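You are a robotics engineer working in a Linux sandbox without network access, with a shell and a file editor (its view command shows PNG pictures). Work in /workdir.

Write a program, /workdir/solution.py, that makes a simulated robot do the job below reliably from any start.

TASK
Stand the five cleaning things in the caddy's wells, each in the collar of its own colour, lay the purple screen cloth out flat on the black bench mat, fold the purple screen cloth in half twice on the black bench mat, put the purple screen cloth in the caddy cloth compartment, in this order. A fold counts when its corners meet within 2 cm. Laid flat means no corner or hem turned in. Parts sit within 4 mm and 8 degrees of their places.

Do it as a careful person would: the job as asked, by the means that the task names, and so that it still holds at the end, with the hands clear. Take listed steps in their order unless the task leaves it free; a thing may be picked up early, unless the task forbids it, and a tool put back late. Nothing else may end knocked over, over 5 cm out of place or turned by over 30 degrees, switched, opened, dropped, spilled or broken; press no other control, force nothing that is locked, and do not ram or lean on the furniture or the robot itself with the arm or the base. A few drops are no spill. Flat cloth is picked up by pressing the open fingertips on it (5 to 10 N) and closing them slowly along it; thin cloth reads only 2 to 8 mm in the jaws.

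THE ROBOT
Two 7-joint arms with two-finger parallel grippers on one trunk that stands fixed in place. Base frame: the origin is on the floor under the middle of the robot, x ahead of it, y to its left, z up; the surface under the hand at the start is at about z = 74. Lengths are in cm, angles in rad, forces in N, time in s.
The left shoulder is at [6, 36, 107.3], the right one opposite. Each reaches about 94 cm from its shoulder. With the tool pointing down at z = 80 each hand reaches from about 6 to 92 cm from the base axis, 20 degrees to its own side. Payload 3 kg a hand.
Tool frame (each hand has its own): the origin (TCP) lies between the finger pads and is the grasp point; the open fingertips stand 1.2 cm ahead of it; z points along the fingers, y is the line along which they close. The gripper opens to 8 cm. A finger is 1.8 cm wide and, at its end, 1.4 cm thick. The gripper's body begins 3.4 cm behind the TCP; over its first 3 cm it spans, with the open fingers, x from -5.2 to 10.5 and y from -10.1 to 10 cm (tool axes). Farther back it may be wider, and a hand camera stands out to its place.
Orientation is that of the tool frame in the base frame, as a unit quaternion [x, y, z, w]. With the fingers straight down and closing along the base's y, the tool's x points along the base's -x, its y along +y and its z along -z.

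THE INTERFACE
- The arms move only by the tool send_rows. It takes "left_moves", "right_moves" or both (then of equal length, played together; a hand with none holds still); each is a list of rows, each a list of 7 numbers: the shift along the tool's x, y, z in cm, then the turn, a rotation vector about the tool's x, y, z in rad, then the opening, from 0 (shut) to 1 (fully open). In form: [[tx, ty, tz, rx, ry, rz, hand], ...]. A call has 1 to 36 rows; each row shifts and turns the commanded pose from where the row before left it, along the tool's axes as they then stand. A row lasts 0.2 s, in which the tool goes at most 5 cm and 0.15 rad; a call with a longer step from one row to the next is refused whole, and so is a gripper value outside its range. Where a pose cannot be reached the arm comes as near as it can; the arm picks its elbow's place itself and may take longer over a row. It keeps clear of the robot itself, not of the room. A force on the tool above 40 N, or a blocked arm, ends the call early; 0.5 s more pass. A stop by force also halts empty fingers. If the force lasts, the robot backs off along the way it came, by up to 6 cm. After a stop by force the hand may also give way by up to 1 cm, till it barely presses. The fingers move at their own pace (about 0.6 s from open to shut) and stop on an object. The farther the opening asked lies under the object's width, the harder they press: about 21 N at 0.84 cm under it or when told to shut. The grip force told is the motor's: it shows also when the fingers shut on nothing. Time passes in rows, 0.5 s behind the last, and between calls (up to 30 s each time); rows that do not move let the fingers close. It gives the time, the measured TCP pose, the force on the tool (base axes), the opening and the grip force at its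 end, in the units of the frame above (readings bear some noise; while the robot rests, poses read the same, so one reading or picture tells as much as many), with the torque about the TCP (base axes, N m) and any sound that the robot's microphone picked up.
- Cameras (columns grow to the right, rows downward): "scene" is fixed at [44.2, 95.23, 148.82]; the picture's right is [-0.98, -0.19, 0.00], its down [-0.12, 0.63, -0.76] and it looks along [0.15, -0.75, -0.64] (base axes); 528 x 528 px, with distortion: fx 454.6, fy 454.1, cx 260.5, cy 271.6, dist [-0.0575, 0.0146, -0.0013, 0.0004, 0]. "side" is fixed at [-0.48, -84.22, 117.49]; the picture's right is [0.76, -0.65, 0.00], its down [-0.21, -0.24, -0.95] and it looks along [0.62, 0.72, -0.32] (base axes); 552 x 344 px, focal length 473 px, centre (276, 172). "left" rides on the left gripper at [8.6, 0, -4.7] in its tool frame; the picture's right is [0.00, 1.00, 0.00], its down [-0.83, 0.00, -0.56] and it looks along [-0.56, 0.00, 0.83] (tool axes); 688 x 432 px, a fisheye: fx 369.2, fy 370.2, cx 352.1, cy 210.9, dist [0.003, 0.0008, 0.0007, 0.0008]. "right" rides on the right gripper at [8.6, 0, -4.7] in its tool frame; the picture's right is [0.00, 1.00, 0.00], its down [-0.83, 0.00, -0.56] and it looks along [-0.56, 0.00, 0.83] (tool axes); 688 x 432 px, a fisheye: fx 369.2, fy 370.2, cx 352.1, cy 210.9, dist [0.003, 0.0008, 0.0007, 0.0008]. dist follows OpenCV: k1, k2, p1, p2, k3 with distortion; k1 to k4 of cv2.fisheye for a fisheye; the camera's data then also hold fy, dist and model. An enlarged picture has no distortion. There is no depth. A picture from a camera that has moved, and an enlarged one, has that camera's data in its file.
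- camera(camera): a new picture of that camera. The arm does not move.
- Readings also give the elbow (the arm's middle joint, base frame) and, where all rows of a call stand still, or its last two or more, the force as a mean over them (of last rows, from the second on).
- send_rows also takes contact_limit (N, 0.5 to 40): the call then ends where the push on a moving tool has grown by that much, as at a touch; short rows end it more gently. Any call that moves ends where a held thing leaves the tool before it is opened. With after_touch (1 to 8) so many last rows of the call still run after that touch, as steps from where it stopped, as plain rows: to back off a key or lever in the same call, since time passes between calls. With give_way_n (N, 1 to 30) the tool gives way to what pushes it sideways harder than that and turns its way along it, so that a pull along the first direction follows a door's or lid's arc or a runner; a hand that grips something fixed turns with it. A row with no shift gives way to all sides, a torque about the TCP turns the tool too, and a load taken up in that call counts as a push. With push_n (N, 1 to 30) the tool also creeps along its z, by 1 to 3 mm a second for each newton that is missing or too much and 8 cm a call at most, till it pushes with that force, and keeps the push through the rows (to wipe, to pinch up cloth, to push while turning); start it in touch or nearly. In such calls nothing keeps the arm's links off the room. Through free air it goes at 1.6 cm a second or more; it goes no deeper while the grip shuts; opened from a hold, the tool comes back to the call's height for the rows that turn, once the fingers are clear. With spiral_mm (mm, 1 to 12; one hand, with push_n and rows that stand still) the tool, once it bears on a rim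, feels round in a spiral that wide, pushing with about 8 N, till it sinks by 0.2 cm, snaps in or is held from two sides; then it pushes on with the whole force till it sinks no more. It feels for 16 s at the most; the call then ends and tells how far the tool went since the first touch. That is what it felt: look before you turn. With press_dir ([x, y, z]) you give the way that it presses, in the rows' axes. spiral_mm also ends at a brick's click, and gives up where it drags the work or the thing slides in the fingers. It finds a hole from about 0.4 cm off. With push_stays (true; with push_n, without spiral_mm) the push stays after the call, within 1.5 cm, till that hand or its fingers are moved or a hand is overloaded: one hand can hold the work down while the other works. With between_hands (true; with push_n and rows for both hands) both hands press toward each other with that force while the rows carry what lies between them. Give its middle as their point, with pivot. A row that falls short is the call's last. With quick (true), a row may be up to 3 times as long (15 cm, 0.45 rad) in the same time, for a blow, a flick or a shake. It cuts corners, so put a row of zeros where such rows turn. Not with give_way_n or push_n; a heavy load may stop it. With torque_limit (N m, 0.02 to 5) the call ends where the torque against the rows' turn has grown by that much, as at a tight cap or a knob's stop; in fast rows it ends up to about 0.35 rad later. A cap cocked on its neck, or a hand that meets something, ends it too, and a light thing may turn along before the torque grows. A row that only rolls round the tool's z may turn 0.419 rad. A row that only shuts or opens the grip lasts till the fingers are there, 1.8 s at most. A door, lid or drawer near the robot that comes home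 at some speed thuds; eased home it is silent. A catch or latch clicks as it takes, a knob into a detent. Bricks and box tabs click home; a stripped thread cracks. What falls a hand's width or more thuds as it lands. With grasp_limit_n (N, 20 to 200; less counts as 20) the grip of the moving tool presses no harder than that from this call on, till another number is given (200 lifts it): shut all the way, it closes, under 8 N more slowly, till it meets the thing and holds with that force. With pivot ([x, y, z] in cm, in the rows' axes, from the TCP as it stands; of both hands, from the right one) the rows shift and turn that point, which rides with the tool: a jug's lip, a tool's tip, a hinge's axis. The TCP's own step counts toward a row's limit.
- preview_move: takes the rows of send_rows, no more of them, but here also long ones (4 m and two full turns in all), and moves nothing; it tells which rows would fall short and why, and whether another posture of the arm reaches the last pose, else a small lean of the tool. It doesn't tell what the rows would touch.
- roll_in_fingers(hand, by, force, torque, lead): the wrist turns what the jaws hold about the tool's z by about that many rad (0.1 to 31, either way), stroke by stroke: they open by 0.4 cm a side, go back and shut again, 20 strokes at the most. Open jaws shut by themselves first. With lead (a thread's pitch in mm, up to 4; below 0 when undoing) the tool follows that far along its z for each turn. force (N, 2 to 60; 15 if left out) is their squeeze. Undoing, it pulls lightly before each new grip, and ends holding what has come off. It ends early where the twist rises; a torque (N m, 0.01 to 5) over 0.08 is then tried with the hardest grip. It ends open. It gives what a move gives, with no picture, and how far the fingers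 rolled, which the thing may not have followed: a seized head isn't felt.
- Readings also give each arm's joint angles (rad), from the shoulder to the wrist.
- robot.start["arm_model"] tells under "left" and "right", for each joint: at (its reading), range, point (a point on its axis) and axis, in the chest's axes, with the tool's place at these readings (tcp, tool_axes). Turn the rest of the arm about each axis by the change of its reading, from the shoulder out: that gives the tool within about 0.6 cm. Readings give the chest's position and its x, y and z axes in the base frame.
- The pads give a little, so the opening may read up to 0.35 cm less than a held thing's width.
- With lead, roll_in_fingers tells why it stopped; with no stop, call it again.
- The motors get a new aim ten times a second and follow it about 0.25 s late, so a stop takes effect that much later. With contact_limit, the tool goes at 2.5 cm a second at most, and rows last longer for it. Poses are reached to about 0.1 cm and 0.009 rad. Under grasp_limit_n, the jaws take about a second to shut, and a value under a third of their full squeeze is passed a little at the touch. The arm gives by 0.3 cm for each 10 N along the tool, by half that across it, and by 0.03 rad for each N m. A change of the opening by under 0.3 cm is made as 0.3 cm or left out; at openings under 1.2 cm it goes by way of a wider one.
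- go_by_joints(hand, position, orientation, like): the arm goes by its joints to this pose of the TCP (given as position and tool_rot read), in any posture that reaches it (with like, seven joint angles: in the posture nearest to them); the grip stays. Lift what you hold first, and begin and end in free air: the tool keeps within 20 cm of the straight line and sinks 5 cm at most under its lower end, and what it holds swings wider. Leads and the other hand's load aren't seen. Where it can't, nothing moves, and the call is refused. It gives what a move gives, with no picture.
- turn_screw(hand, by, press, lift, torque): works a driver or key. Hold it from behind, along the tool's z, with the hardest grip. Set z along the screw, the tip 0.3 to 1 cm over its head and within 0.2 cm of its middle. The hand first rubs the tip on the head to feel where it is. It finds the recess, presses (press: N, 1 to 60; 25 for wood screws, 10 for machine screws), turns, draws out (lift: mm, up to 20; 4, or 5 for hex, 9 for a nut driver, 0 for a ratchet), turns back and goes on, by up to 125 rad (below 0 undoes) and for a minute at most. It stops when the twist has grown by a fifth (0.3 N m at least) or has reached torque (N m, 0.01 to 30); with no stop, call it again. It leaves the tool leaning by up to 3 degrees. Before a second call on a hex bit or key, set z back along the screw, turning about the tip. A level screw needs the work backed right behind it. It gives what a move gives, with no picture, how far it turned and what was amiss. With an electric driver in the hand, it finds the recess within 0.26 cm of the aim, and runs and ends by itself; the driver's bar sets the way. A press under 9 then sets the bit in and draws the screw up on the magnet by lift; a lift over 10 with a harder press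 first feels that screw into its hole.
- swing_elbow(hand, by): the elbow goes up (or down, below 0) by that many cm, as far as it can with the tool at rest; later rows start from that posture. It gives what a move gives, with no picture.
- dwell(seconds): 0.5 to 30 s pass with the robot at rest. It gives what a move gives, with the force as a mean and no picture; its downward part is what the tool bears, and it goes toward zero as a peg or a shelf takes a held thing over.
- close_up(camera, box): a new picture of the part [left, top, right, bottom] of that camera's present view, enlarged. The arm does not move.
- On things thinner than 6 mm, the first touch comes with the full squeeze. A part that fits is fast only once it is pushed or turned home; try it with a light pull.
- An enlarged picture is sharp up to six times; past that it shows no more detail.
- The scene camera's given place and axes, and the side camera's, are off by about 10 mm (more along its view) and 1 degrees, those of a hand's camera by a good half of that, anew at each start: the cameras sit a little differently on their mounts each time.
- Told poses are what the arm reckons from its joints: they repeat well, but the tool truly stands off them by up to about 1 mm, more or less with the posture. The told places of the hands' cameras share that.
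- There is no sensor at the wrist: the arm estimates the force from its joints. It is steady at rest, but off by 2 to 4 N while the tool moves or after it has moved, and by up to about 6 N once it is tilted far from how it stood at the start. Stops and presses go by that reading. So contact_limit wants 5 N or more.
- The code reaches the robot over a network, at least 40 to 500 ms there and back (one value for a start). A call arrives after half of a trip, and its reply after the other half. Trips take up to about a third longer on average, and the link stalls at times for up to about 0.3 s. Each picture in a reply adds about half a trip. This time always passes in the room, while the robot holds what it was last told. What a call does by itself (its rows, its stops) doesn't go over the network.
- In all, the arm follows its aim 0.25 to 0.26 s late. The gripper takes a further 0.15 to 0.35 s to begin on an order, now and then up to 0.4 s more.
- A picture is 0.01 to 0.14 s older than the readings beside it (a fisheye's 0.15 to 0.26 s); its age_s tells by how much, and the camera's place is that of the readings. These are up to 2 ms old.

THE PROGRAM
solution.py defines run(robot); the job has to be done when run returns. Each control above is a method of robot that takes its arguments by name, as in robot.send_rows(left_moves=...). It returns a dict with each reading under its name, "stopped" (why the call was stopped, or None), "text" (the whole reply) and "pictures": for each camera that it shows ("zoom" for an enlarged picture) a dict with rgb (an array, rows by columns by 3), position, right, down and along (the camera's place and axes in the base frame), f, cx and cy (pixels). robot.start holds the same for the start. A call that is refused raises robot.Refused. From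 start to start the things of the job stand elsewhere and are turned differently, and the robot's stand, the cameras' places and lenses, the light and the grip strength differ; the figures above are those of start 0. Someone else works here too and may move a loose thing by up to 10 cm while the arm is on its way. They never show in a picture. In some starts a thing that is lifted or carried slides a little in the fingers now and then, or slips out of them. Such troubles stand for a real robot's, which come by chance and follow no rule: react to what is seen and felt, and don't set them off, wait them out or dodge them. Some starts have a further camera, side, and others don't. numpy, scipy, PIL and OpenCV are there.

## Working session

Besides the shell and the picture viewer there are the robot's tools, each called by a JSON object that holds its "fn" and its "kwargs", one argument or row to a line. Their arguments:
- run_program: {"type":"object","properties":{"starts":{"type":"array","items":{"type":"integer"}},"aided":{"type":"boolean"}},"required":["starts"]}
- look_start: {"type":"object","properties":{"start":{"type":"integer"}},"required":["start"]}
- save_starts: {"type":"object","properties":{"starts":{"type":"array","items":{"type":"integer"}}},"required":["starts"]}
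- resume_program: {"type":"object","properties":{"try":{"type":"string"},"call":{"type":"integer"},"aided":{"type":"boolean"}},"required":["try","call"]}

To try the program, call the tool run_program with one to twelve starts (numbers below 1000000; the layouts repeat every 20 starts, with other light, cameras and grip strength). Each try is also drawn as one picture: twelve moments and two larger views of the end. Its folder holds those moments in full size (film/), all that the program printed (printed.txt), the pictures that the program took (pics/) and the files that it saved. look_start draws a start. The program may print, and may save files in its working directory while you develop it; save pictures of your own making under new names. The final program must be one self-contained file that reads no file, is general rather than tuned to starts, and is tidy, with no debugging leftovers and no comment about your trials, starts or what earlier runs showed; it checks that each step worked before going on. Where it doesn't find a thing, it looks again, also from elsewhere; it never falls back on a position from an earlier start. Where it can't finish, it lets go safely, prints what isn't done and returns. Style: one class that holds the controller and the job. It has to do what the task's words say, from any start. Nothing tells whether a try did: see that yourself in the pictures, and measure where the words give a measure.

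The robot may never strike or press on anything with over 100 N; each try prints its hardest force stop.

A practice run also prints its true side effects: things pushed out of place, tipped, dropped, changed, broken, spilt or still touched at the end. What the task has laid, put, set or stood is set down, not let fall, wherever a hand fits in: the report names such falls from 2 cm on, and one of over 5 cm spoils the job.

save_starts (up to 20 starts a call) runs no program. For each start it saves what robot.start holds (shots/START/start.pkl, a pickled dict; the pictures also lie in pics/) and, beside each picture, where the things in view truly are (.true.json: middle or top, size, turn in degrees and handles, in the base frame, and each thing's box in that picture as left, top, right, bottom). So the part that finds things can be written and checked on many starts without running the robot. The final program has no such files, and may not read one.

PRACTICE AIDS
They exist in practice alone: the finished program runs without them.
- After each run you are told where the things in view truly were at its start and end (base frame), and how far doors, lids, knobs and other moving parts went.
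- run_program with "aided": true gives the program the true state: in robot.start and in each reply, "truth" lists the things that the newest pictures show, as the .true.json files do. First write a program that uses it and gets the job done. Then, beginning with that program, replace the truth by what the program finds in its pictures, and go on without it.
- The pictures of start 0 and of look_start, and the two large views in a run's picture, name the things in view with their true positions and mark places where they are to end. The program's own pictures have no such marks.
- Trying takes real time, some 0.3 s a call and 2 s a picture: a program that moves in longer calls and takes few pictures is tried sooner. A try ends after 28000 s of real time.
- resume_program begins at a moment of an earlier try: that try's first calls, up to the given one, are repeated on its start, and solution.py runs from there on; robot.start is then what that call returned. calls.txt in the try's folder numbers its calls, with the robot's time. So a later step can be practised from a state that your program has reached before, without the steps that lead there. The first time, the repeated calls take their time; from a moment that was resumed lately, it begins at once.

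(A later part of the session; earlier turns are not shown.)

View /workdir/v/a.png

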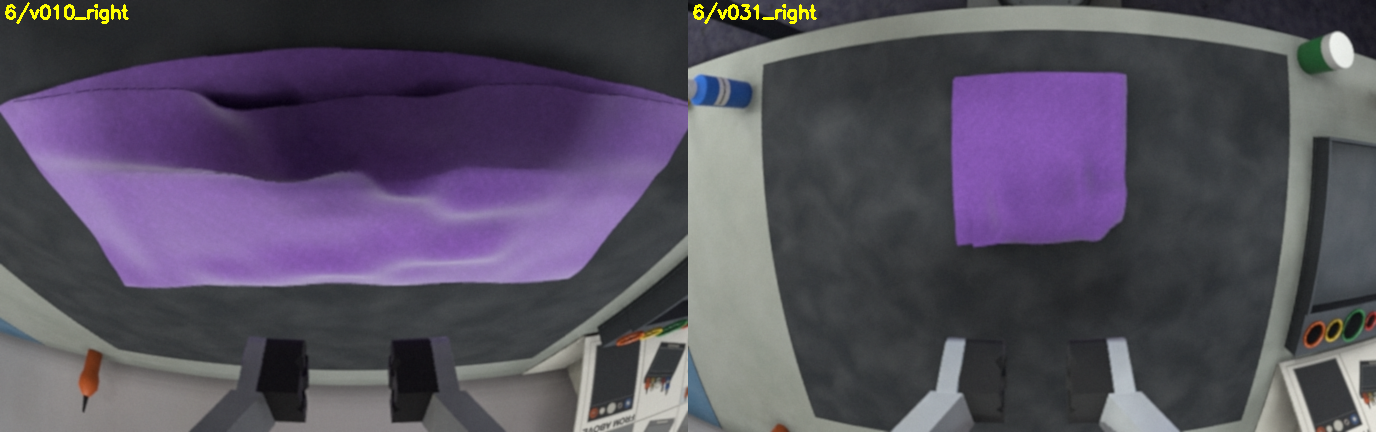

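```bash
cd /workdir && wc -l src/*.py && cat src/00_head.py src/10_geom.py src/20_motion.py
```

```text
   84 src/00_head.py
   51 src/10_geom.py
  153 src/20_motion.py
  173 src/30_camera.py
  190 src/40_things.py
  327 src/50_stock.py
  115 src/60_clothsee.py
  266 src/70_cloth.py
  143 src/80_fold.py
   35 src/90_run.py
 1537 total
"""Stock the screen-care caddy: five things into their wells, then spread, fold and stow the cloth."""
import re
from types import SimpleNamespace

import cv2
import numpy as np
from scipy import ndimage
from scipy.optimize import least_squares
from scipy.spatial.distance import cdist
from scipy.spatial.transform import Rotation

HANDS = ("left", "right")
SIDE = {"left": 1.0, "right": -1.0}
UP = np.array([0.0, 0.0, 1.0])
BENCH = 74.0                      # height of the bench top
TIP = 1.2                         # fingertips ahead of the TCP
MAT = np.array([45.5, 58.0])      # depth and width of the bench mat
FRONT = 25.5                      # from the mat's middle to the bench's front edge
WALL = 31.5                       # from the mat's middle to the wall behind the bench
EDGES = ((0, -1), (0, 1), (1, -1), (1, 1))

COLLAR_TOP = 77.1
WELL_FLOOR = 74.5
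WELL_ROW = 9.85                   # from the caddy's middle to its row of wells
CADDY = np.array([25.6, 20.0])
COMPARTMENT = -2.6                # from the caddy's middle to that of its cloth compartment

# The five things, in the order in which the hand still fits in between them. hue and spread are
# in degrees; shape lists (height, radius) from the foot up and is coloured up to `painted`, above
# which it is light (cap 1) or dark (cap -1); grip is the height at which the thing is held and
# width its width there; well is the place of its well along the row and collar the collar's radius.
THINGS = {
    "green polish jar": SimpleNamespace(
        hue=142, spread=45, pale=0.2, shape=[(0, 1.88), (4.3, 1.88), (5.8, 1.9)],
        heel=0.2, label=(1.6, 3.9), painted=4.4, cap=1, grip=5.0, width=3.8, well=-0.17, collar=2.06),
    "yellow swab tube": SimpleNamespace(
        hue=43, spread=11, pale=0.42, shape=[(0, 1.13), (6.9, 1.13), (8.0, 1.15)],
        heel=0.17, label=(3.5, 5.7), painted=6.8, cap=1, grip=7.6, width=2.3, well=-4.23, collar=1.36),
    "red screen brush": SimpleNamespace(
        hue=1, spread=10, pale=0.42, shape=[(0, 0.92), (5.3, 0.92), (5.6, 0.82), (6.6, 0.82), (8.0, 1.05), (9.0, 0.5)],
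        heel=0.17, label=(0, 0), painted=5.68, cap=1, grip=7.7, width=2.1, well=3.61, collar=1.16),
    "orange dust blower": SimpleNamespace(
        hue=19, spread=8, pale=0.45,
        shape=[(0, 1.32), (3.5, 1.32), (4.6, 1.69), (6.2, 1.69), (7.7, 0.6), (7.75, 0.48), (10.4, 0.22)],
        heel=0.17, label=(0, 0), painted=7.7, cap=-1, grip=9.2, width=0.9, well=-7.76, collar=1.6),
    "blue screen spray": SimpleNamespace(
        hue=221, spread=11, pale=0.45,
        shape=[(0, 1.58), (7.5, 1.58), (8.5, 0.97), (9.7, 0.95), (9.75, 0.63), (11.0, 0.63)],
        heel=0.17, label=(3.2, 5.5), painted=8.47, cap=1, grip=9.8, width=1.9, well=7.39, collar=1.8),
}
CLOTH = 31.4                      # side of the square cloth
CELL = 0.2                        # of the maps of the cloth
CLOTH_STEPS = ("lay the cloth out flat", "fold it in half", "fold it in half again", "put it in its compartment")
PURPLE = SimpleNamespace(hue=279, spread=28, pale=0.2)

# Points inside a gripper's body, its camera and its wrist, in the tool's axes.
HAND_BODY = np.array([[x, y, z] for x in (-2, 2) for y in np.linspace(-8.5, 8.5, 6) for z in (-5, -9)]
                     + [[8.6, 0, -5], [6, 0, -9], [-5, 0, -12], [2, 0, -14], [-2, 0, -19], [2, 0, -19]], float)

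Unfinished = RuntimeError           # raised where a step cannot be completed


class Job:
    """The arm controller, the vision and the steps of the job."""

    def __init__(self, robot):
        self.robot = robot
        self.state = dict(robot.start)
        self.shoulder = {h: np.add(self.state["chest position"], self.state["arm_model"][h]["point"][0]) for h in HANDS}
        self.opening = {h: min(1.0, self.state[h + "_grip_width"] / 8) for h in HANDS}
        self.drift = {h: 0.0 for h in HANDS}
        self.mount = {h: np.zeros(6) for h in HANDS}
        self.balance = {h: np.ones(3) for h in HANDS}
        self.mat = None
        self.caddy = None
        self.seen = {}
        self.last_place = {}
        self.misses = 0
        self.held = None
        self.stocked = []
        self.stage = 0
        self.cloth_place = None
        self.heap = np.zeros((0, 3))

    # ------------------------------------------------------------------ geometry

    @staticmethod
    def check(condition, trouble):
        if not condition:
            raise Unfinished(trouble)

    @staticmethod
    def unit(v):
        v = np.asarray(v, float)
        return v / np.maximum(np.linalg.norm(v, axis=-1, keepdims=True), 1e-9)

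    @staticmethod
    def heading(degrees):
        return np.array([np.cos(np.radians(degrees)), np.sin(np.radians(degrees))])

    @staticmethod
    def bearing(v):
        return float(np.degrees(np.arctan2(v[1], v[0])))

    @staticmethod
    def wrap(degrees, period=360.0):
        return (degrees + period / 2) % period - period / 2

    @staticmethod
    def tool(yaw=0.0, pitch=0.0, roll=0.0):
        """Tool axes for a stance. At zero the fingers point down and close along y, with the camera
        on the robot's side; pitch leans the fingers away from the camera, roll leans them along y."""
        turn = Rotation.from_euler("ZYX", [yaw, -pitch, roll], degrees=True).as_matrix()
        return turn @ np.diag([-1.0, 1.0, -1.0])

    @classmethod
    def placed(cls, frame, x, y):
        """Base coordinates of a point given in a level frame (x, y, turn in degrees)."""
        along = cls.heading(frame[2])
        return np.asarray(frame[:2]) + np.multiply.outer(x, along) + np.multiply.outer(y, [-along[1], along[0]])

    def on_mat(self, x, y):
        return self.placed(self.mat, x, y)

    @classmethod
    def within(cls, frame, points, half):
        """Which points lie in a rectangle that reaches half (x, y) to either side of a frame's origin."""
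        local = cls.placed([0, 0, -frame[2]], *(np.asarray(points)[..., :2] - frame[:2]).T)
        return np.all(np.abs(local) < half, axis=-1)

    @staticmethod
    def at_height(points, height):
        points = np.asarray(points, float)[..., :2]
        return np.concatenate([points, np.full_like(points[..., :1], height)], -1)

    # ------------------------------------------------------------------ arms

    def call(self, name, **arguments):
        try:
            reply = getattr(self.robot, name)(**arguments)
        except self.robot.Refused as refusal:
            raise Unfinished(f"the robot refused a call ({refusal})") from refusal
        self.state.update(reply)
        return reply

    def position(self, hand):
        return np.array(self.state[hand + "_position"], float)

    def orientation(self, hand):
        return Rotation.from_quat(self.state[hand + "_tool_rot"]).as_matrix()

    def width(self, hand):
        return float(self.state[hand + "_grip_width"])

    def force(self, hand):
        return np.array(self.state[hand + "_wrist_force"], float)

    def azimuth(self, hand, position):
        return self.bearing(np.asarray(position)[:2] - self.shoulder[hand][:2])

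    def stance(self, hand):
        """The tool's (yaw, pitch, roll), with the yaw counted as far as the wrist is wound."""
        axes = self.orientation(hand) @ np.diag([-1.0, 1.0, -1.0])
        yaw, pitch, roll = Rotation.from_matrix(axes).as_euler("ZYX", degrees=True)
        wound = self.azimuth(hand, self.position(hand)) + SIDE[hand] * np.degrees(self.state[hand + "_joint angles"][6])
        return np.array([wound + self.wrap(yaw - wound), -pitch, roll])

    def easy_yaw(self, hand, position, yaw, period=360.0):
        """The yaw, counted in whole periods, that is nearest to the middle of the wrist's range."""
        middle = self.azimuth(hand, position) - SIDE[hand] * 45
        return middle + self.wrap(yaw - middle, period)

    def reaches(self, hand, position, stance, margin=0.0):
        """Whether the arm is long enough for this pose and its wrist turns that far."""
        along = self.tool(*stance)[:, 2]
        flange = np.asarray(position) - 20.7 * along - self.shoulder[hand]
        ahead = flange @ along
        stretch = np.hypot(ahead, np.linalg.norm(flange - ahead * along) - 8.8)
        wound = SIDE[hand] * (stance[0] - self.azimuth(hand, position))
        return 23.3 < stretch < 70.6 - margin and -195 < wound < 105

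    def track(self, step, turn, paths):
        """Each hand's (position, stance, opening) row by row along waypoints of that form, from where it is.
        None, or an item left out, keeps the former value."""
        tracks = {h: [(self.position(h), self.stance(h), self.opening[h])] for h in HANDS}
        for k in range(max(len(path) for path in paths.values())):
            now, goal, count = {h: tracks[h][-1] for h in HANDS}, {}, 1
            for h in HANDS:
                path = paths.get(h, [(None,)])
                position, stance, opening = (*path[min(k, len(path) - 1)], None, None)[:3]
                goal[h] = (now[h][0] if position is None else np.array(position, float),
                           now[h][1] if stance is None else np.array([*stance, 0.0, 0.0][:3]),
                           now[h][2] if opening is None else float(np.clip(opening, 0, 1)))
                swing = np.abs(goal[h][1] - now[h][1])
                needed = max(np.linalg.norm(goal[h][0] - now[h][0]) / step, np.hypot(swing[1], swing[0] + swing[2]) / turn)
                count = max(count, int(np.ceil(needed - 1e-6)))
            for h in HANDS:
                positions, stances = (np.linspace(now[h][i], goal[h][i], count + 1)[1:] for i in (0, 1))
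                tracks[h] += [(position, stance, goal[h][2]) for position, stance in zip(positions, stances)]
        return tracks

    def move(self, step=3.8, turn=7.0, rest=0, options=None, **paths):
        """Lead one or both hands through waypoints; returns why the arm stopped early, or None."""
        tracks = {h: [(position, self.tool(*stance), opening) for position, stance, opening in track + track[-1:] * rest]
                  for h, track in self.track(step, turn, paths).items()}
        gaps = [cdist(*(position + HAND_BODY @ axes.T for position, axes, _ in poses)).min() for poses in zip(*tracks.values())]
        self.check(min(gaps) > min(6.0, gaps[0] - 0.3), "the hands would have met")
        done, misses = 0, 0
        while done < len(gaps) - 1:
            rows = {h: self.rows(h, tracks[h][done + 1:done + 37]) for h in paths}
            if misses > 4 or any(np.linalg.norm(r[0][:3]) > 4.95 or np.linalg.norm(r[0][3:6]) > 0.149 for r in rows.values()):
                return "out of reach"
            if self.send(rows, **(options or {})):
                return self.state["stopped"]
            short = re.search(r"out of reach.*?row (\d+)", self.state["text"])
            done, misses = done + (int(short[1]) if short else 36), misses + bool(short)
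        for hand in [] if options else paths:
            self.raise_elbow(hand)
        return None

    def rows(self, hand, poses):
        """The rows that take a hand from where it is through poses (position, axes, opening)."""
        starts = [(self.position(hand), self.orientation(hand)), *poses]
        return [[*((position - start[0]) @ start[1]).tolist(), *Rotation.from_matrix(start[1].T @ axes).as_rotvec().tolist(), opening]
                for start, (position, axes, opening) in zip(starts, poses)]

    def send(self, rows, **options):
        """Play rows for one or both hands; returns why they were stopped, or None."""
        self.opening.update({h: r[-1][6] for h, r in rows.items()})
        return self.call("send_rows", **{h + "_moves": r for h, r in rows.items()}, **options)["stopped"]

    def go(self, hand, position, stance=None, opening=None, **how):
        return self.move(**{hand: [(position, stance, opening)]}, **how)

    def arrived(self, hand, position, stance, within):
        off = Rotation.from_matrix(self.orientation(hand).T @ self.tool(*stance)).magnitude()
        return np.linalg.norm(self.position(hand) - position) < within and off < 0.005 + within / 10

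    def settle(self, hand, position, stance):
        """Close the last millimetres to a pose; returns whether the arm got there."""
        for _ in range(3):
            if not self.arrived(hand, position, stance, 0.07):
                self.go(hand, position, stance, step=1.0)
        return self.arrived(hand, position, stance, 0.2)

    def travel(self, hand, position, stance, opening=None, level=92.0):
        """Go to a pose by a way that stays above everything on the bench."""
        here = self.position(hand)
        level = max(min(here[2], position[2]), min(level, max(here[2], position[2])), 89.0)
        path = [(self.at_height(here, level),)] if here[2] < level - 0.5 else []
        path += [(self.at_height(position, max(level, position[2])), stance, opening)]
        path += [(position,)] if position[2] < level - 1e-6 else []
        return self.move(rest=1, **{hand: path})

    def repose(self, name, **arguments):
        """Ask for a change of posture, which the robot may refuse; returns whether it was made."""
        try:
            return not self.call(name, **arguments)["stopped"]
        except Unfinished:
            return False

    def raise_elbow(self, hand):
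        """Swing the elbow back up where it has drifted aside."""
        drift = abs(self.state[hand + "_joint angles"][2])
        if drift > max(0.5, self.drift[hand] + 0.25) and self.position(hand)[2] > 77.0:
            self.repose("swing_elbow", hand=hand, by=10.0)
            self.drift[hand] = abs(self.state[hand + "_joint angles"][2])
        self.drift[hand] = min(self.drift[hand], drift)

    def twist(self, hand):
        """How far the upper arm or the forearm is rolled out of the arm's plain posture."""
        angles = np.abs(self.state[hand + "_joint angles"])
        return max(angles[2], 0.7 * angles[4])

    def park(self, hand, opening=1.0):
        """Take a hand up and aside, and give its arm the plain posture."""
        place = np.array([max(self.mat[0] - 22, 42), SIDE[hand] * 40, 104.0])
        if np.linalg.norm(self.position(hand) - place) > 2:
            self.travel(hand, place, (0, 0), opening)
        if self.twist(hand) > 0.35:
            self.repose("go_by_joints", hand=hand, position=place.tolist(), orientation=[0.0, 1.0, 0.0, 0.0],
                        like=[0.0, -0.35, 0.0, 2.5, 0.0, 1.0, 0.0])

    def use(self, hand):
        """Get an empty hand ready for work, with the other one out of its way."""
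        self.park(HANDS[hand == "left"])
        if self.twist(hand) > 1.1:
            self.park(hand)
```

```bash
cd /workdir && cat src/30_camera.py src/40_things.py
```

```text
    # ------------------------------------------------------------------ cameras

    def view(self, camera, picture):
        axes = Rotation.from_matrix(np.array([picture["right"], picture["down"], picture["along"]]).T).as_matrix()
        return SimpleNamespace(
            camera=camera, rgb=np.asarray(picture["rgb"]), origin=np.array(picture["position"], float), axes=axes,
            focal=np.array([picture["f"], picture.get("fy", picture["f"])], float),
            centre=np.array([picture["cx"], picture["cy"]], float),
            gap=self.state.get(camera + "_grip_width"), model=picture.get("model"), dist=np.array(picture.get("dist", [0.0] * 5), float))

    def look(self, camera):
        return self.view(camera, self.call("camera", camera=camera)["pictures"][camera])

    def camera_pose(self, view, mount=None):
        """Place and axes of a view's camera, with the error of its mount taken out."""
        mount = self.mount.get(view.camera, np.zeros(6)) if mount is None else mount
        return view.origin + view.axes @ mount[:3], view.axes @ Rotation.from_rotvec(mount[3:]).as_matrix()

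    def project(self, view, points, mount=None):
        origin, axes = self.camera_pose(view, mount)
        local = (np.asarray(points, float) - origin) @ axes
        off_axis = np.maximum(np.hypot(local[..., 0], local[..., 1]), 1e-9)
        if view.model == "fisheye":
            angle = np.arctan2(off_axis, local[..., 2])
            radius = angle * np.polyval([*view.dist[3::-1], 1.0], angle ** 2)
        else:
            radius = np.minimum(off_axis / np.maximum(local[..., 2], 1e-3), 3.0)
            radius = radius * np.polyval([view.dist[1], view.dist[0], 1.0], radius ** 2)
        return local[..., :2] * (radius / off_axis)[..., None] * view.focal + view.centre

    def rays(self, view, pixels):
        flat = (np.asarray(pixels, float) - view.centre) / view.focal
        radius = np.maximum(np.linalg.norm(flat, axis=-1), 1e-9)
        terms = view.dist[3::-1] if view.model == "fisheye" else view.dist[1::-1]
        true = radius
        for _ in range(5):
            true = radius / np.polyval([*terms, 1.0], true ** 2)
        angle = true if view.model == "fisheye" else np.arctan(true)
        local = np.concatenate([flat * (np.sin(angle) / radius)[..., None], np.cos(angle)[..., None]], -1)
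        return local @ self.camera_pose(view)[1].T

    def on_level(self, view, pixels, height=BENCH):
        """Where the pixels' rays meet a level plane."""
        origin, rays = self.camera_pose(view)[0], self.rays(view, pixels)
        return origin + rays * ((height - origin[2]) / np.minimum(rays[..., 2:], -1e-3))

    @staticmethod
    def in_picture(view, pixels, margin=2):
        size = np.array(view.rgb.shape[1::-1])
        return np.all((pixels >= margin) & (pixels <= size - 1 - margin), axis=-1)

    @staticmethod
    def sample(image, pixels):
        pixels = np.asarray(pixels, float)
        return ndimage.map_coordinates(image, [pixels[..., 1], pixels[..., 0]], order=1, mode="nearest")

    def clear_of_fingers(self, view, pixels):
        """Pixels that lie in the picture and outside the part of it that the fingers may fill."""
        across, down = np.moveaxis((pixels - view.centre) / view.focal, -1, 0)
        beyond = np.abs(across) - np.arctan(view.gap / 20) + 0.1
        fingers = (down > 0.34 - 0.0175 * view.gap) & (beyond > 0) & (beyond < 0.55)
        return self.in_picture(view, pixels) & ~fingers

    def from_above(self, view, image, low, high, cell, height=BENCH):
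        """The image as a map of a level plane (rows along x, columns along y) and the part of it seen."""
        x, y = np.meshgrid(np.arange(low[0], high[0], cell), np.arange(low[1], high[1], cell), indexing="ij")
        pixels = self.project(view, np.stack([x, y, np.full_like(x, height)], -1)).astype(np.float32)
        return cv2.remap(image, pixels, None, cv2.INTER_LINEAR), self.clear_of_fingers(view, pixels)

    @staticmethod
    def grey(view):
        return view.rgb.astype(np.float32).mean(axis=2)

    # ------------------------------------------------------------------ the mat and the cameras' mounts

    def find_mat(self, views):
        """Middle and turn of the dark rectangle with a light border; also how well it matches."""
        low, high, cell = np.array([15.0, -70.0]), np.array([115.0, 70.0]), 0.5
        total = count = 0.0
        for view in views:
            level, seen = self.from_above(view, np.log(self.grey(view) + 10), low, high, cell)
            total, count = total + level * seen, count + seen
        seen = (count > 0).astype(np.float32)
        level = (total / np.maximum(count, 1)).astype(np.float32)
        best = (-np.inf, None)
        span = np.arange(-76, 77) * cell
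        for turn in range(-12, 13, 3):
            along = self.heading(turn)
            local = [np.add.outer(span * along[0], span * along[1]), np.add.outer(-span * along[1], span * along[0])]
            score = 0.0
            for axis, sign in EDGES:
                beyond = sign * local[axis] - MAT[axis] / 2
                beside = np.abs(local[1 - axis]) < MAT[1 - axis] / 2
                means, shares = [], []
                for middle in (1.2, -1.2):
                    band = ((np.abs(beyond - middle) < 1.1) & beside).astype(np.float32)
                    share, light = (cv2.filter2D(m, -1, band / band.sum(), borderType=cv2.BORDER_CONSTANT)
                                    for m in (seen, level))
                    means.append(light / np.maximum(share, 1e-3))
                    shares.append(np.clip(3 * share, 0, 1))
                score = score + np.minimum(*shares) * (np.tanh(1.5 * (means[0] - means[1])) - 0.25)
            cell_index = np.unravel_index(score.argmax(), score.shape)
            if score[cell_index] > best[0]:
                best = (score[cell_index], np.array([*(low + np.array(cell_index) * cell), turn]))
        return best[1], best[0]

    def mat_edges(self, view, reach):
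        """Pixels on the mat's outline, found within reach (cm) of where it is expected, and their edges."""
        grey = cv2.GaussianBlur(self.grey(view), (0, 0), 0.8)
        found, edges = [], []
        for edge, (axis, sign) in enumerate(EDGES):
            local = np.zeros((2, 50, 41))
            local[axis] = sign * (MAT[axis] / 2 + np.linspace(-reach, reach, 41))
            local[1 - axis] = np.linspace(-1, 1, 50)[:, None] * (MAT[1 - axis] / 2 - 2)
            pixels = self.project(view, np.dstack([self.on_mat(*local), np.full((50, 41), BENCH)]))
            for line, profile in zip(pixels, self.sample(grey, pixels)):
                dark, light = profile[:5].mean(), profile[-5:].mean()
                rising = np.flatnonzero(np.diff((profile > (dark + light) / 2).astype(int)))
                if len(rising) == 1 and light > 1.5 * dark and self.clear_of_fingers(view, line).all():
                    k = rising[0]
                    share = ((dark + light) / 2 - profile[k]) / (profile[k + 1] - profile[k])
                    found.append(line[k] + share * (line[k + 1] - line[k]))
                    edges.append(edge)
        return np.reshape(found, (-1, 2)), np.array(edges, int)

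    def fit_mounts(self, views):
        """Fit the mat's place and both cameras' mounts to the mat's outline in all views."""
        prior = np.array([0.5, 0.5, 0.5, 0.012, 0.012, 0.012] * 2)

        def misfit(values):
            self.mat = values[:3]
            self.mount = {"left": values[4:10], "right": values[10:16]}
            along = self.heading(self.mat[2])
            normals = np.array([-along, along, [along[1], -along[0]], [-along[1], along[0]]])
            parts = [values[4:] / prior * 0.3]
            for view, (pixels, edges) in zip(views, outlines):
                points = self.on_level(view, pixels)
                beyond = np.sum((points[:, :2] - self.mat[:2]) * normals[edges], 1) - MAT[edges // 2] / 2 - values[3]
                parts.append(beyond * 300 / np.linalg.norm(points - view.origin, axis=1))
            return np.concatenate(parts)

        values = np.concatenate([self.mat, [0.0], self.mount["left"], self.mount["right"]])
        for reach in (2.5, 1.2, 0.8):
            outlines = [self.mat_edges(view, reach) for view in views]
            values = least_squares(misfit, values, loss="soft_l1", x_scale=np.r_[1, 1, 1, 1, prior]).x
        errors = misfit(values)[12:]
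        return float(np.median(np.abs(errors))) if len(errors) > 100 else np.inf

    def survey(self):
        """Find the mat, then calibrate both hand cameras on its outline from several poses."""
        for x, y, z, pitch in ((52, 20, 108, -15), (46, 22, 118, -8), (58, 26, 116, -15)):
            self.move(rest=1, **{h: [([x, SIDE[h] * y, z], (0, pitch), 1.0)] for h in HANDS})
            views = [self.look(h) for h in HANDS]
            self.mat, match = self.find_mat(views)
            if match > 1.0 and self.fit_mounts(views) < 0.6:
                break
        else:
            raise Unfinished("the bench mat was not found")
        for x, y, z, yaw, pitch in ((-14, 22, 95, 45, -20), (-12, 20, 93, -50, -25), (-14, 23, 92, 0, -45),
                                    (-8, 22, 97, -10, 10)):
            self.move(rest=1, **{h: [([*self.on_mat(x, SIDE[h] * y), z], (SIDE[h] * yaw, pitch))]
                                 for h in HANDS})
            views += [self.look(h) for h in HANDS]
        if self.fit_mounts(views) > 0.6:
            raise Unfinished("the hand cameras could not be calibrated")
        grid = self.at_height(self.on_mat(*np.meshgrid(np.linspace(-20, 20, 30), np.linspace(-26, 26, 30))), BENCH)
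        for view in views[:2]:
            pixels = self.project(view, grid)
            columns, rows = pixels[self.clear_of_fingers(view, pixels)].astype(int).T
            neutral = np.median(view.rgb[rows, columns], axis=0)
            self.balance[view.camera] = neutral.mean() / neutral
        return views

    # ------------------------------------------------------------------ seeing the five things

    def balanced(self, view):
        return (view.rgb * (self.balance.get(view.camera, np.ones(3)) / 255)).astype(np.float32)

    def coloured(self, view, colour):
        """Mask of the pixels that have this colour."""
        hue, strength, light = cv2.split(cv2.cvtColor(cv2.GaussianBlur(self.balanced(view), (0, 0), 0.9),
                                                      cv2.COLOR_RGB2HSV))
        mask = (np.abs(self.wrap(hue - colour.hue)) < colour.spread) & (strength > colour.pale)
        return (mask & (strength * light > 0.035)).astype(np.uint8)

    def tint(self, view, colour):
        """How much of this colour each pixel holds; zero for any grey."""
        weights = np.cos(np.radians(colour.hue - np.array([0, 120, 240])))
        return cv2.GaussianBlur(self.balanced(view) @ weights.astype(np.float32), (0, 0), 0.8)

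    def outline(self, view, thing, foot, axis, beyond=0.0):
        """Points on the outline of a thing's coloured part as the camera sees it, moved outward by beyond."""
        levels, radii = np.array(thing.shape).T
        eye = self.camera_pose(view)[0] - foot
        eye_level = eye @ axis
        near = self.unit(eye - eye_level * axis)
        distance = max(eye @ near, 1e-3)
        side = np.linspace(0.4, thing.painted - 0.4 - thing.label[1] + thing.label[0], 14)
        side = side + (side > thing.label[0]) * (thing.label[1] - thing.label[0])
        slope = (np.interp(side + 0.05, levels, radii) - np.interp(side - 0.05, levels, radii)) / 0.1
        graze = np.arccos(np.clip((np.interp(side, levels, radii) + slope * (eye_level - side)) / distance, -0.9, 0.9))
        arc = np.linspace(-0.9, 0.9, 15) * graze[0]
        height = np.concatenate([side, side, np.full(15, thing.heel), np.full(9, thing.painted)])
        angle = np.concatenate([graze, -graze, arc if eye_level > 0 else np.pi + arc, np.linspace(-0.9, 0.9, 9)])
        outward = np.outer(np.cos(angle), near) + np.outer(np.sin(angle), np.cross(axis, near))
        points = foot + np.outer(height, axis) + np.interp(height, levels, radii)[:, None] * outward
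        tangent = np.vstack([np.tile(axis, (28, 1)), np.cross(axis, outward[28:])])
        normal = self.unit(np.cross(tangent, points - foot - eye))
        away = np.vstack([outward[:28], 0.3 * outward[28:43] - axis, np.tile(axis, (9, 1))])
        return points + beyond * normal * np.sign(np.sum(normal * away, 1))[:, None]

    def trace(self, view, tint, thing, foot, axis, reach):
        """Where the colour ends near each outline point: pixels, normals (per cm) and whether found."""
        middle = self.project(view, self.outline(view, thing, foot, axis))
        normal = (self.project(view, self.outline(view, thing, foot, axis, 0.1)) - middle) / 0.1
        scale = np.maximum(np.linalg.norm(normal, axis=1), 1.0)
        reach = np.maximum(reach, 3.0 / scale)
        offsets = np.outer(reach, np.linspace(-1, 1, 25))
        lines = middle[:, None] + offsets[..., None] * normal[:, None]
        profile = self.sample(tint, lines)
        inner, outer = profile[:, :4].mean(1), profile[:, -4:].mean(1)
        share = np.clip((profile - outer[:, None]) / np.maximum(inner - outer, 1e-3)[:, None], 0, 1)
        edge = ((share[:, 1:] + share[:, :-1]).mean(1) - 1) * reach
        found = (inner - outer > 0.04) & (outer < 0.45 * inner) & self.in_picture(view, lines).all(1)
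        return middle + edge[:, None] * normal, normal / scale[:, None] ** 2, found

    def fit_pose(self, views, thing, pose_of, values, stiffness, reaches=(0.5, 0.3, 0.2)):
        """Fit the values of pose_of(values) -> (foot, axis) to the colour's edges; also the share that agrees."""
        tints = [self.tint(view, thing) for view in views]
        start = values = np.array(values, float)

        def misfit(trial):
            parts = [np.sum((self.project(view, self.outline(view, thing, *pose_of(trial))) - pixels) * normal, 1)[found]
                     for view, (pixels, normal, found) in zip(views, traces)]
            return np.concatenate([(trial - start) * stiffness, *parts])

        for reach in reaches:
            traces = [self.trace(view, tint, thing, *pose_of(values), reach) for view, tint in zip(views, tints)]
            values = least_squares(misfit, values, loss="cauchy", f_scale=reach / 5, max_nfev=25).x
        return values, np.sum(np.abs(misfit(values)[len(start):]) < 0.1) / (52 * len(views))

    def resting(self, thing, values):
        """Foot and axis of a thing that stands at (x, y), or lies with its foot at (x, y) toward a heading,
        perhaps raised by a fourth value on whatever is under it."""
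        floor = WELL_FLOOR if self.within(self.caddy, values, CADDY / 2) else BENCH
        if len(values) == 2:
            return self.at_height(values, floor), UP
        rise = (max(radius for _, radius in thing.shape) - thing.shape[0][1]) / 5.5
        return self.at_height(values, floor + thing.shape[0][1] + sum(values[3:])), self.unit([*self.heading(values[2]), rise])

    def capless(self, view, thing, foot, axis):
        """From 0, where a lying thing shows its cap at the end that is taken for its top, to 2, where the other end has it."""
        toward = self.camera_pose(view)[0] - foot
        crest = foot + 0.6 * np.interp(thing.painted + 0.5, *np.array(thing.shape).T) * self.unit(toward - toward @ axis * axis)
        beyond = np.array([0.35, 0.55, 0.75])
        ends = self.project(view, crest + np.multiply.outer([thing.painted + beyond, thing.heel - beyond], axis))
        top, bottom = np.log(self.sample(view.rgb.min(2), ends) + 10.0).mean(1)
        return 1 - np.tanh(thing.cap * (top - bottom))

    def on_bench(self, point):
        """Whether a point lies on the part of the bench that is worked on, and not behind the leaflet."""
        x, y = self.placed([0, 0, -self.mat[2]], *(point[:2] - self.mat[:2]))
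        ahead, beside = self.placed([0, 0, -self.caddy[2]], *(point[:2] - self.caddy[:2]))
        return abs(x) < 33 and -57 < y < 68 and not (ahead > WELL_ROW + 5 and abs(beside) < 24)

    def find_thing(self, view, name, near=None):
        """The best match of a thing in a view, standing or lying, or None; near is where it may still stand."""
        thing = THINGS[name]
        mask = self.coloured(view, thing)
        collar = self.well(thing) + (thing.collar + 0.6) * self.heading(np.arange(0, 360, 20)).T
        cv2.fillPoly(mask, [self.project(view, self.at_height(collar, COLLAR_TOP)).round().astype(np.int32)], 0)
        soft = cv2.GaussianBlur(mask.astype(np.float32), (0, 0), 1.0)
        shifts = self.at_height(np.stack(np.meshgrid(*[np.arange(-2.4, 2.5, 0.3)] * 2), -1).reshape(-1, 1, 2), 0.0)

        def shifted(guess):
            foot, axis = self.resting(thing, guess)
            inner, outer = (self.sample(soft, self.project(view, shifts + self.outline(view, thing, foot, axis, beyond))).mean(1)
                            for beyond in (-0.3, 0.3))
            shift = shifts[np.argmax(inner - outer), 0]
            doubt = 0.15 * self.capless(view, thing, foot + shift, axis) if len(guess) > 2 else 0.0
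            return np.max(inner - outer) - doubt, np.r_[guess[:2] + shift[:2], guess[2:]]

        guesses = [] if near is None else [shifted(near[:2])]
        _, _, stats, middles = cv2.connectedComponentsWithStats(cv2.dilate(mask, np.ones((5, 5), np.uint8)))
        for k in 1 + np.argsort(-stats[1:, cv2.CC_STAT_AREA])[:6]:
            upright, lying = (self.on_level(view, middles[k], BENCH + h) for h in (thing.painted / 2, 1.5))
            size = stats[k, cv2.CC_STAT_AREA] * (np.linalg.norm(upright - view.origin) / view.focal[0]) ** 2
            if self.on_bench(upright) and 1.5 < size < 110:
                turned = sorted((shifted(np.r_[lying[:2] - self.heading(a) * thing.painted / 2, a]) for a in range(0, 360, 12)),
                                key=lambda guess: -guess[0])
                guesses += [shifted(upright[:2]), *turned[:2], (turned[0][0], np.r_[turned[0][1], 0.0])]
        best = None
        for contrast, guess in guesses:
            if contrast > 0.28:
                values, agree = self.fit_pose([view], thing, lambda v: self.resting(thing, v), guess,
                                              np.array([0.02, 0.02, 0.002, 0.02])[:len(guess)])
                score = (agree + contrast) / 2 + 0.1 * (3 - len(guess))
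                if score > (best.score if best else 0.48) and -0.5 < sum(values[3:]) < 6:
                    foot, axis = self.resting(thing, values)
                    best = SimpleNamespace(foot=foot, axis=axis, standing=len(guess) == 2, score=score)
        return best

    # ------------------------------------------------------------------ seeing the caddy

    def well(self, thing, caddy=None):
        return self.placed(self.caddy if caddy is None else caddy, WELL_ROW, thing.well)

    def find_caddy(self, view):
        """Place the caddy by its five coloured collars; returns whether they were seen."""
        cell, low, high = 0.15, self.on_mat(-12, 18), self.on_mat(26, 68)
        maps = []
        for thing in THINGS.values():
            mask, seen = self.from_above(view, self.coloured(view, thing).astype(np.float32), low, high, cell, COLLAR_TOP)
            span = np.hypot(*np.meshgrid(*[np.arange(-20, 21) * cell] * 2)) - thing.collar
            ring, outside = np.abs(span) < 0.14, np.abs(span - 0.45) < 0.14
            maps.append(cv2.filter2D(mask * seen, -1, (ring / ring.sum() - outside / outside.sum()).astype(np.float32)))
        best = (0.0, None)
        for turn in np.arange(-30.0, 30.1, 1.5):
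            offsets = [self.placed([0, 0, turn], 0.0, thing.well) / cell for thing in THINGS.values()]
            score = sum(ndimage.shift(m, -np.round(offset), order=0) for m, offset in zip(maps, offsets))
            index = np.unravel_index(score.argmax(), score.shape)
            if score[index] > best[0]:
                best = (score[index], np.array([*(low + np.array(index) * cell - WELL_ROW * self.heading(turn)), turn]))
        if best[0] < 0.9:
            return False
        self.caddy = best[1]
        return self.fit_caddy(view, 1e-3) or len(self.stocked) > 2

    def fit_caddy(self, view, stiffness=0.3):
        """Refine the caddy's place on what shows of its collars; returns whether enough of them did."""
        caddy, things = self.caddy, list(THINGS.values())
        tints = [self.tint(view, thing) * cv2.dilate(self.coloured(view, thing), np.ones((7, 7), np.uint8))
                 for thing in things]
        spokes, offsets = self.heading(np.arange(0, 360, 10)).T, np.linspace(-0.42, 0.42, 15)

        def misfit(trial):
            return np.concatenate([np.linalg.norm(points - self.well(thing, trial), axis=1) - thing.collar
                                   for thing, points in zip(things, ridges)] + [[1e-3, 1e-3, stiffness] * (trial - self.caddy)])

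        for _ in range(3):
            ridges = []
            for thing, tint in zip(things, tints):
                lines = self.well(thing, caddy) + spokes[:, None] * (thing.collar + offsets)[:, None]
                pixels = self.project(view, self.at_height(lines, COLLAR_TOP))
                profile = self.sample(tint, pixels)
                peak = profile.max(1)
                good = (peak > 0.08) & (profile[:, [0, -1]].max(1) < 0.4 * peak) & self.in_picture(view, pixels).all(1)
                weight = np.maximum(profile - 0.5 * peak[:, None], 0)[good]
                ridges.append(np.einsum("ij,ijk->ik", weight / weight.sum(1, keepdims=True), lines[good]))
            caddy = least_squares(misfit, caddy, loss="cauchy", f_scale=0.06).x
        if np.sum(np.abs(misfit(caddy)[:-3]) < 0.1) < 12:
            return False
        self.caddy = caddy
        return True


    def seated(self, view, thing):
        """Whether the mouth of a thing's well is filled by its colour or by its light label."""
        span = np.linspace(-0.45, 0.45, 7) * thing.collar
        mouth, deck = (self.project(view, self.at_height(self.placed(self.caddy, *np.meshgrid(x, thing.well + span)), COLLAR_TOP))
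                       for x in (WELL_ROW + span, [WELL_ROW - 2.5]))
        light = [np.mean(self.sample(self.grey(view), pixels)) for pixels in (mouth, deck)]
        return np.mean(self.sample(self.coloured(view, thing), mouth)) + light[0] / light[1] > 0.6 * thing.collar
```

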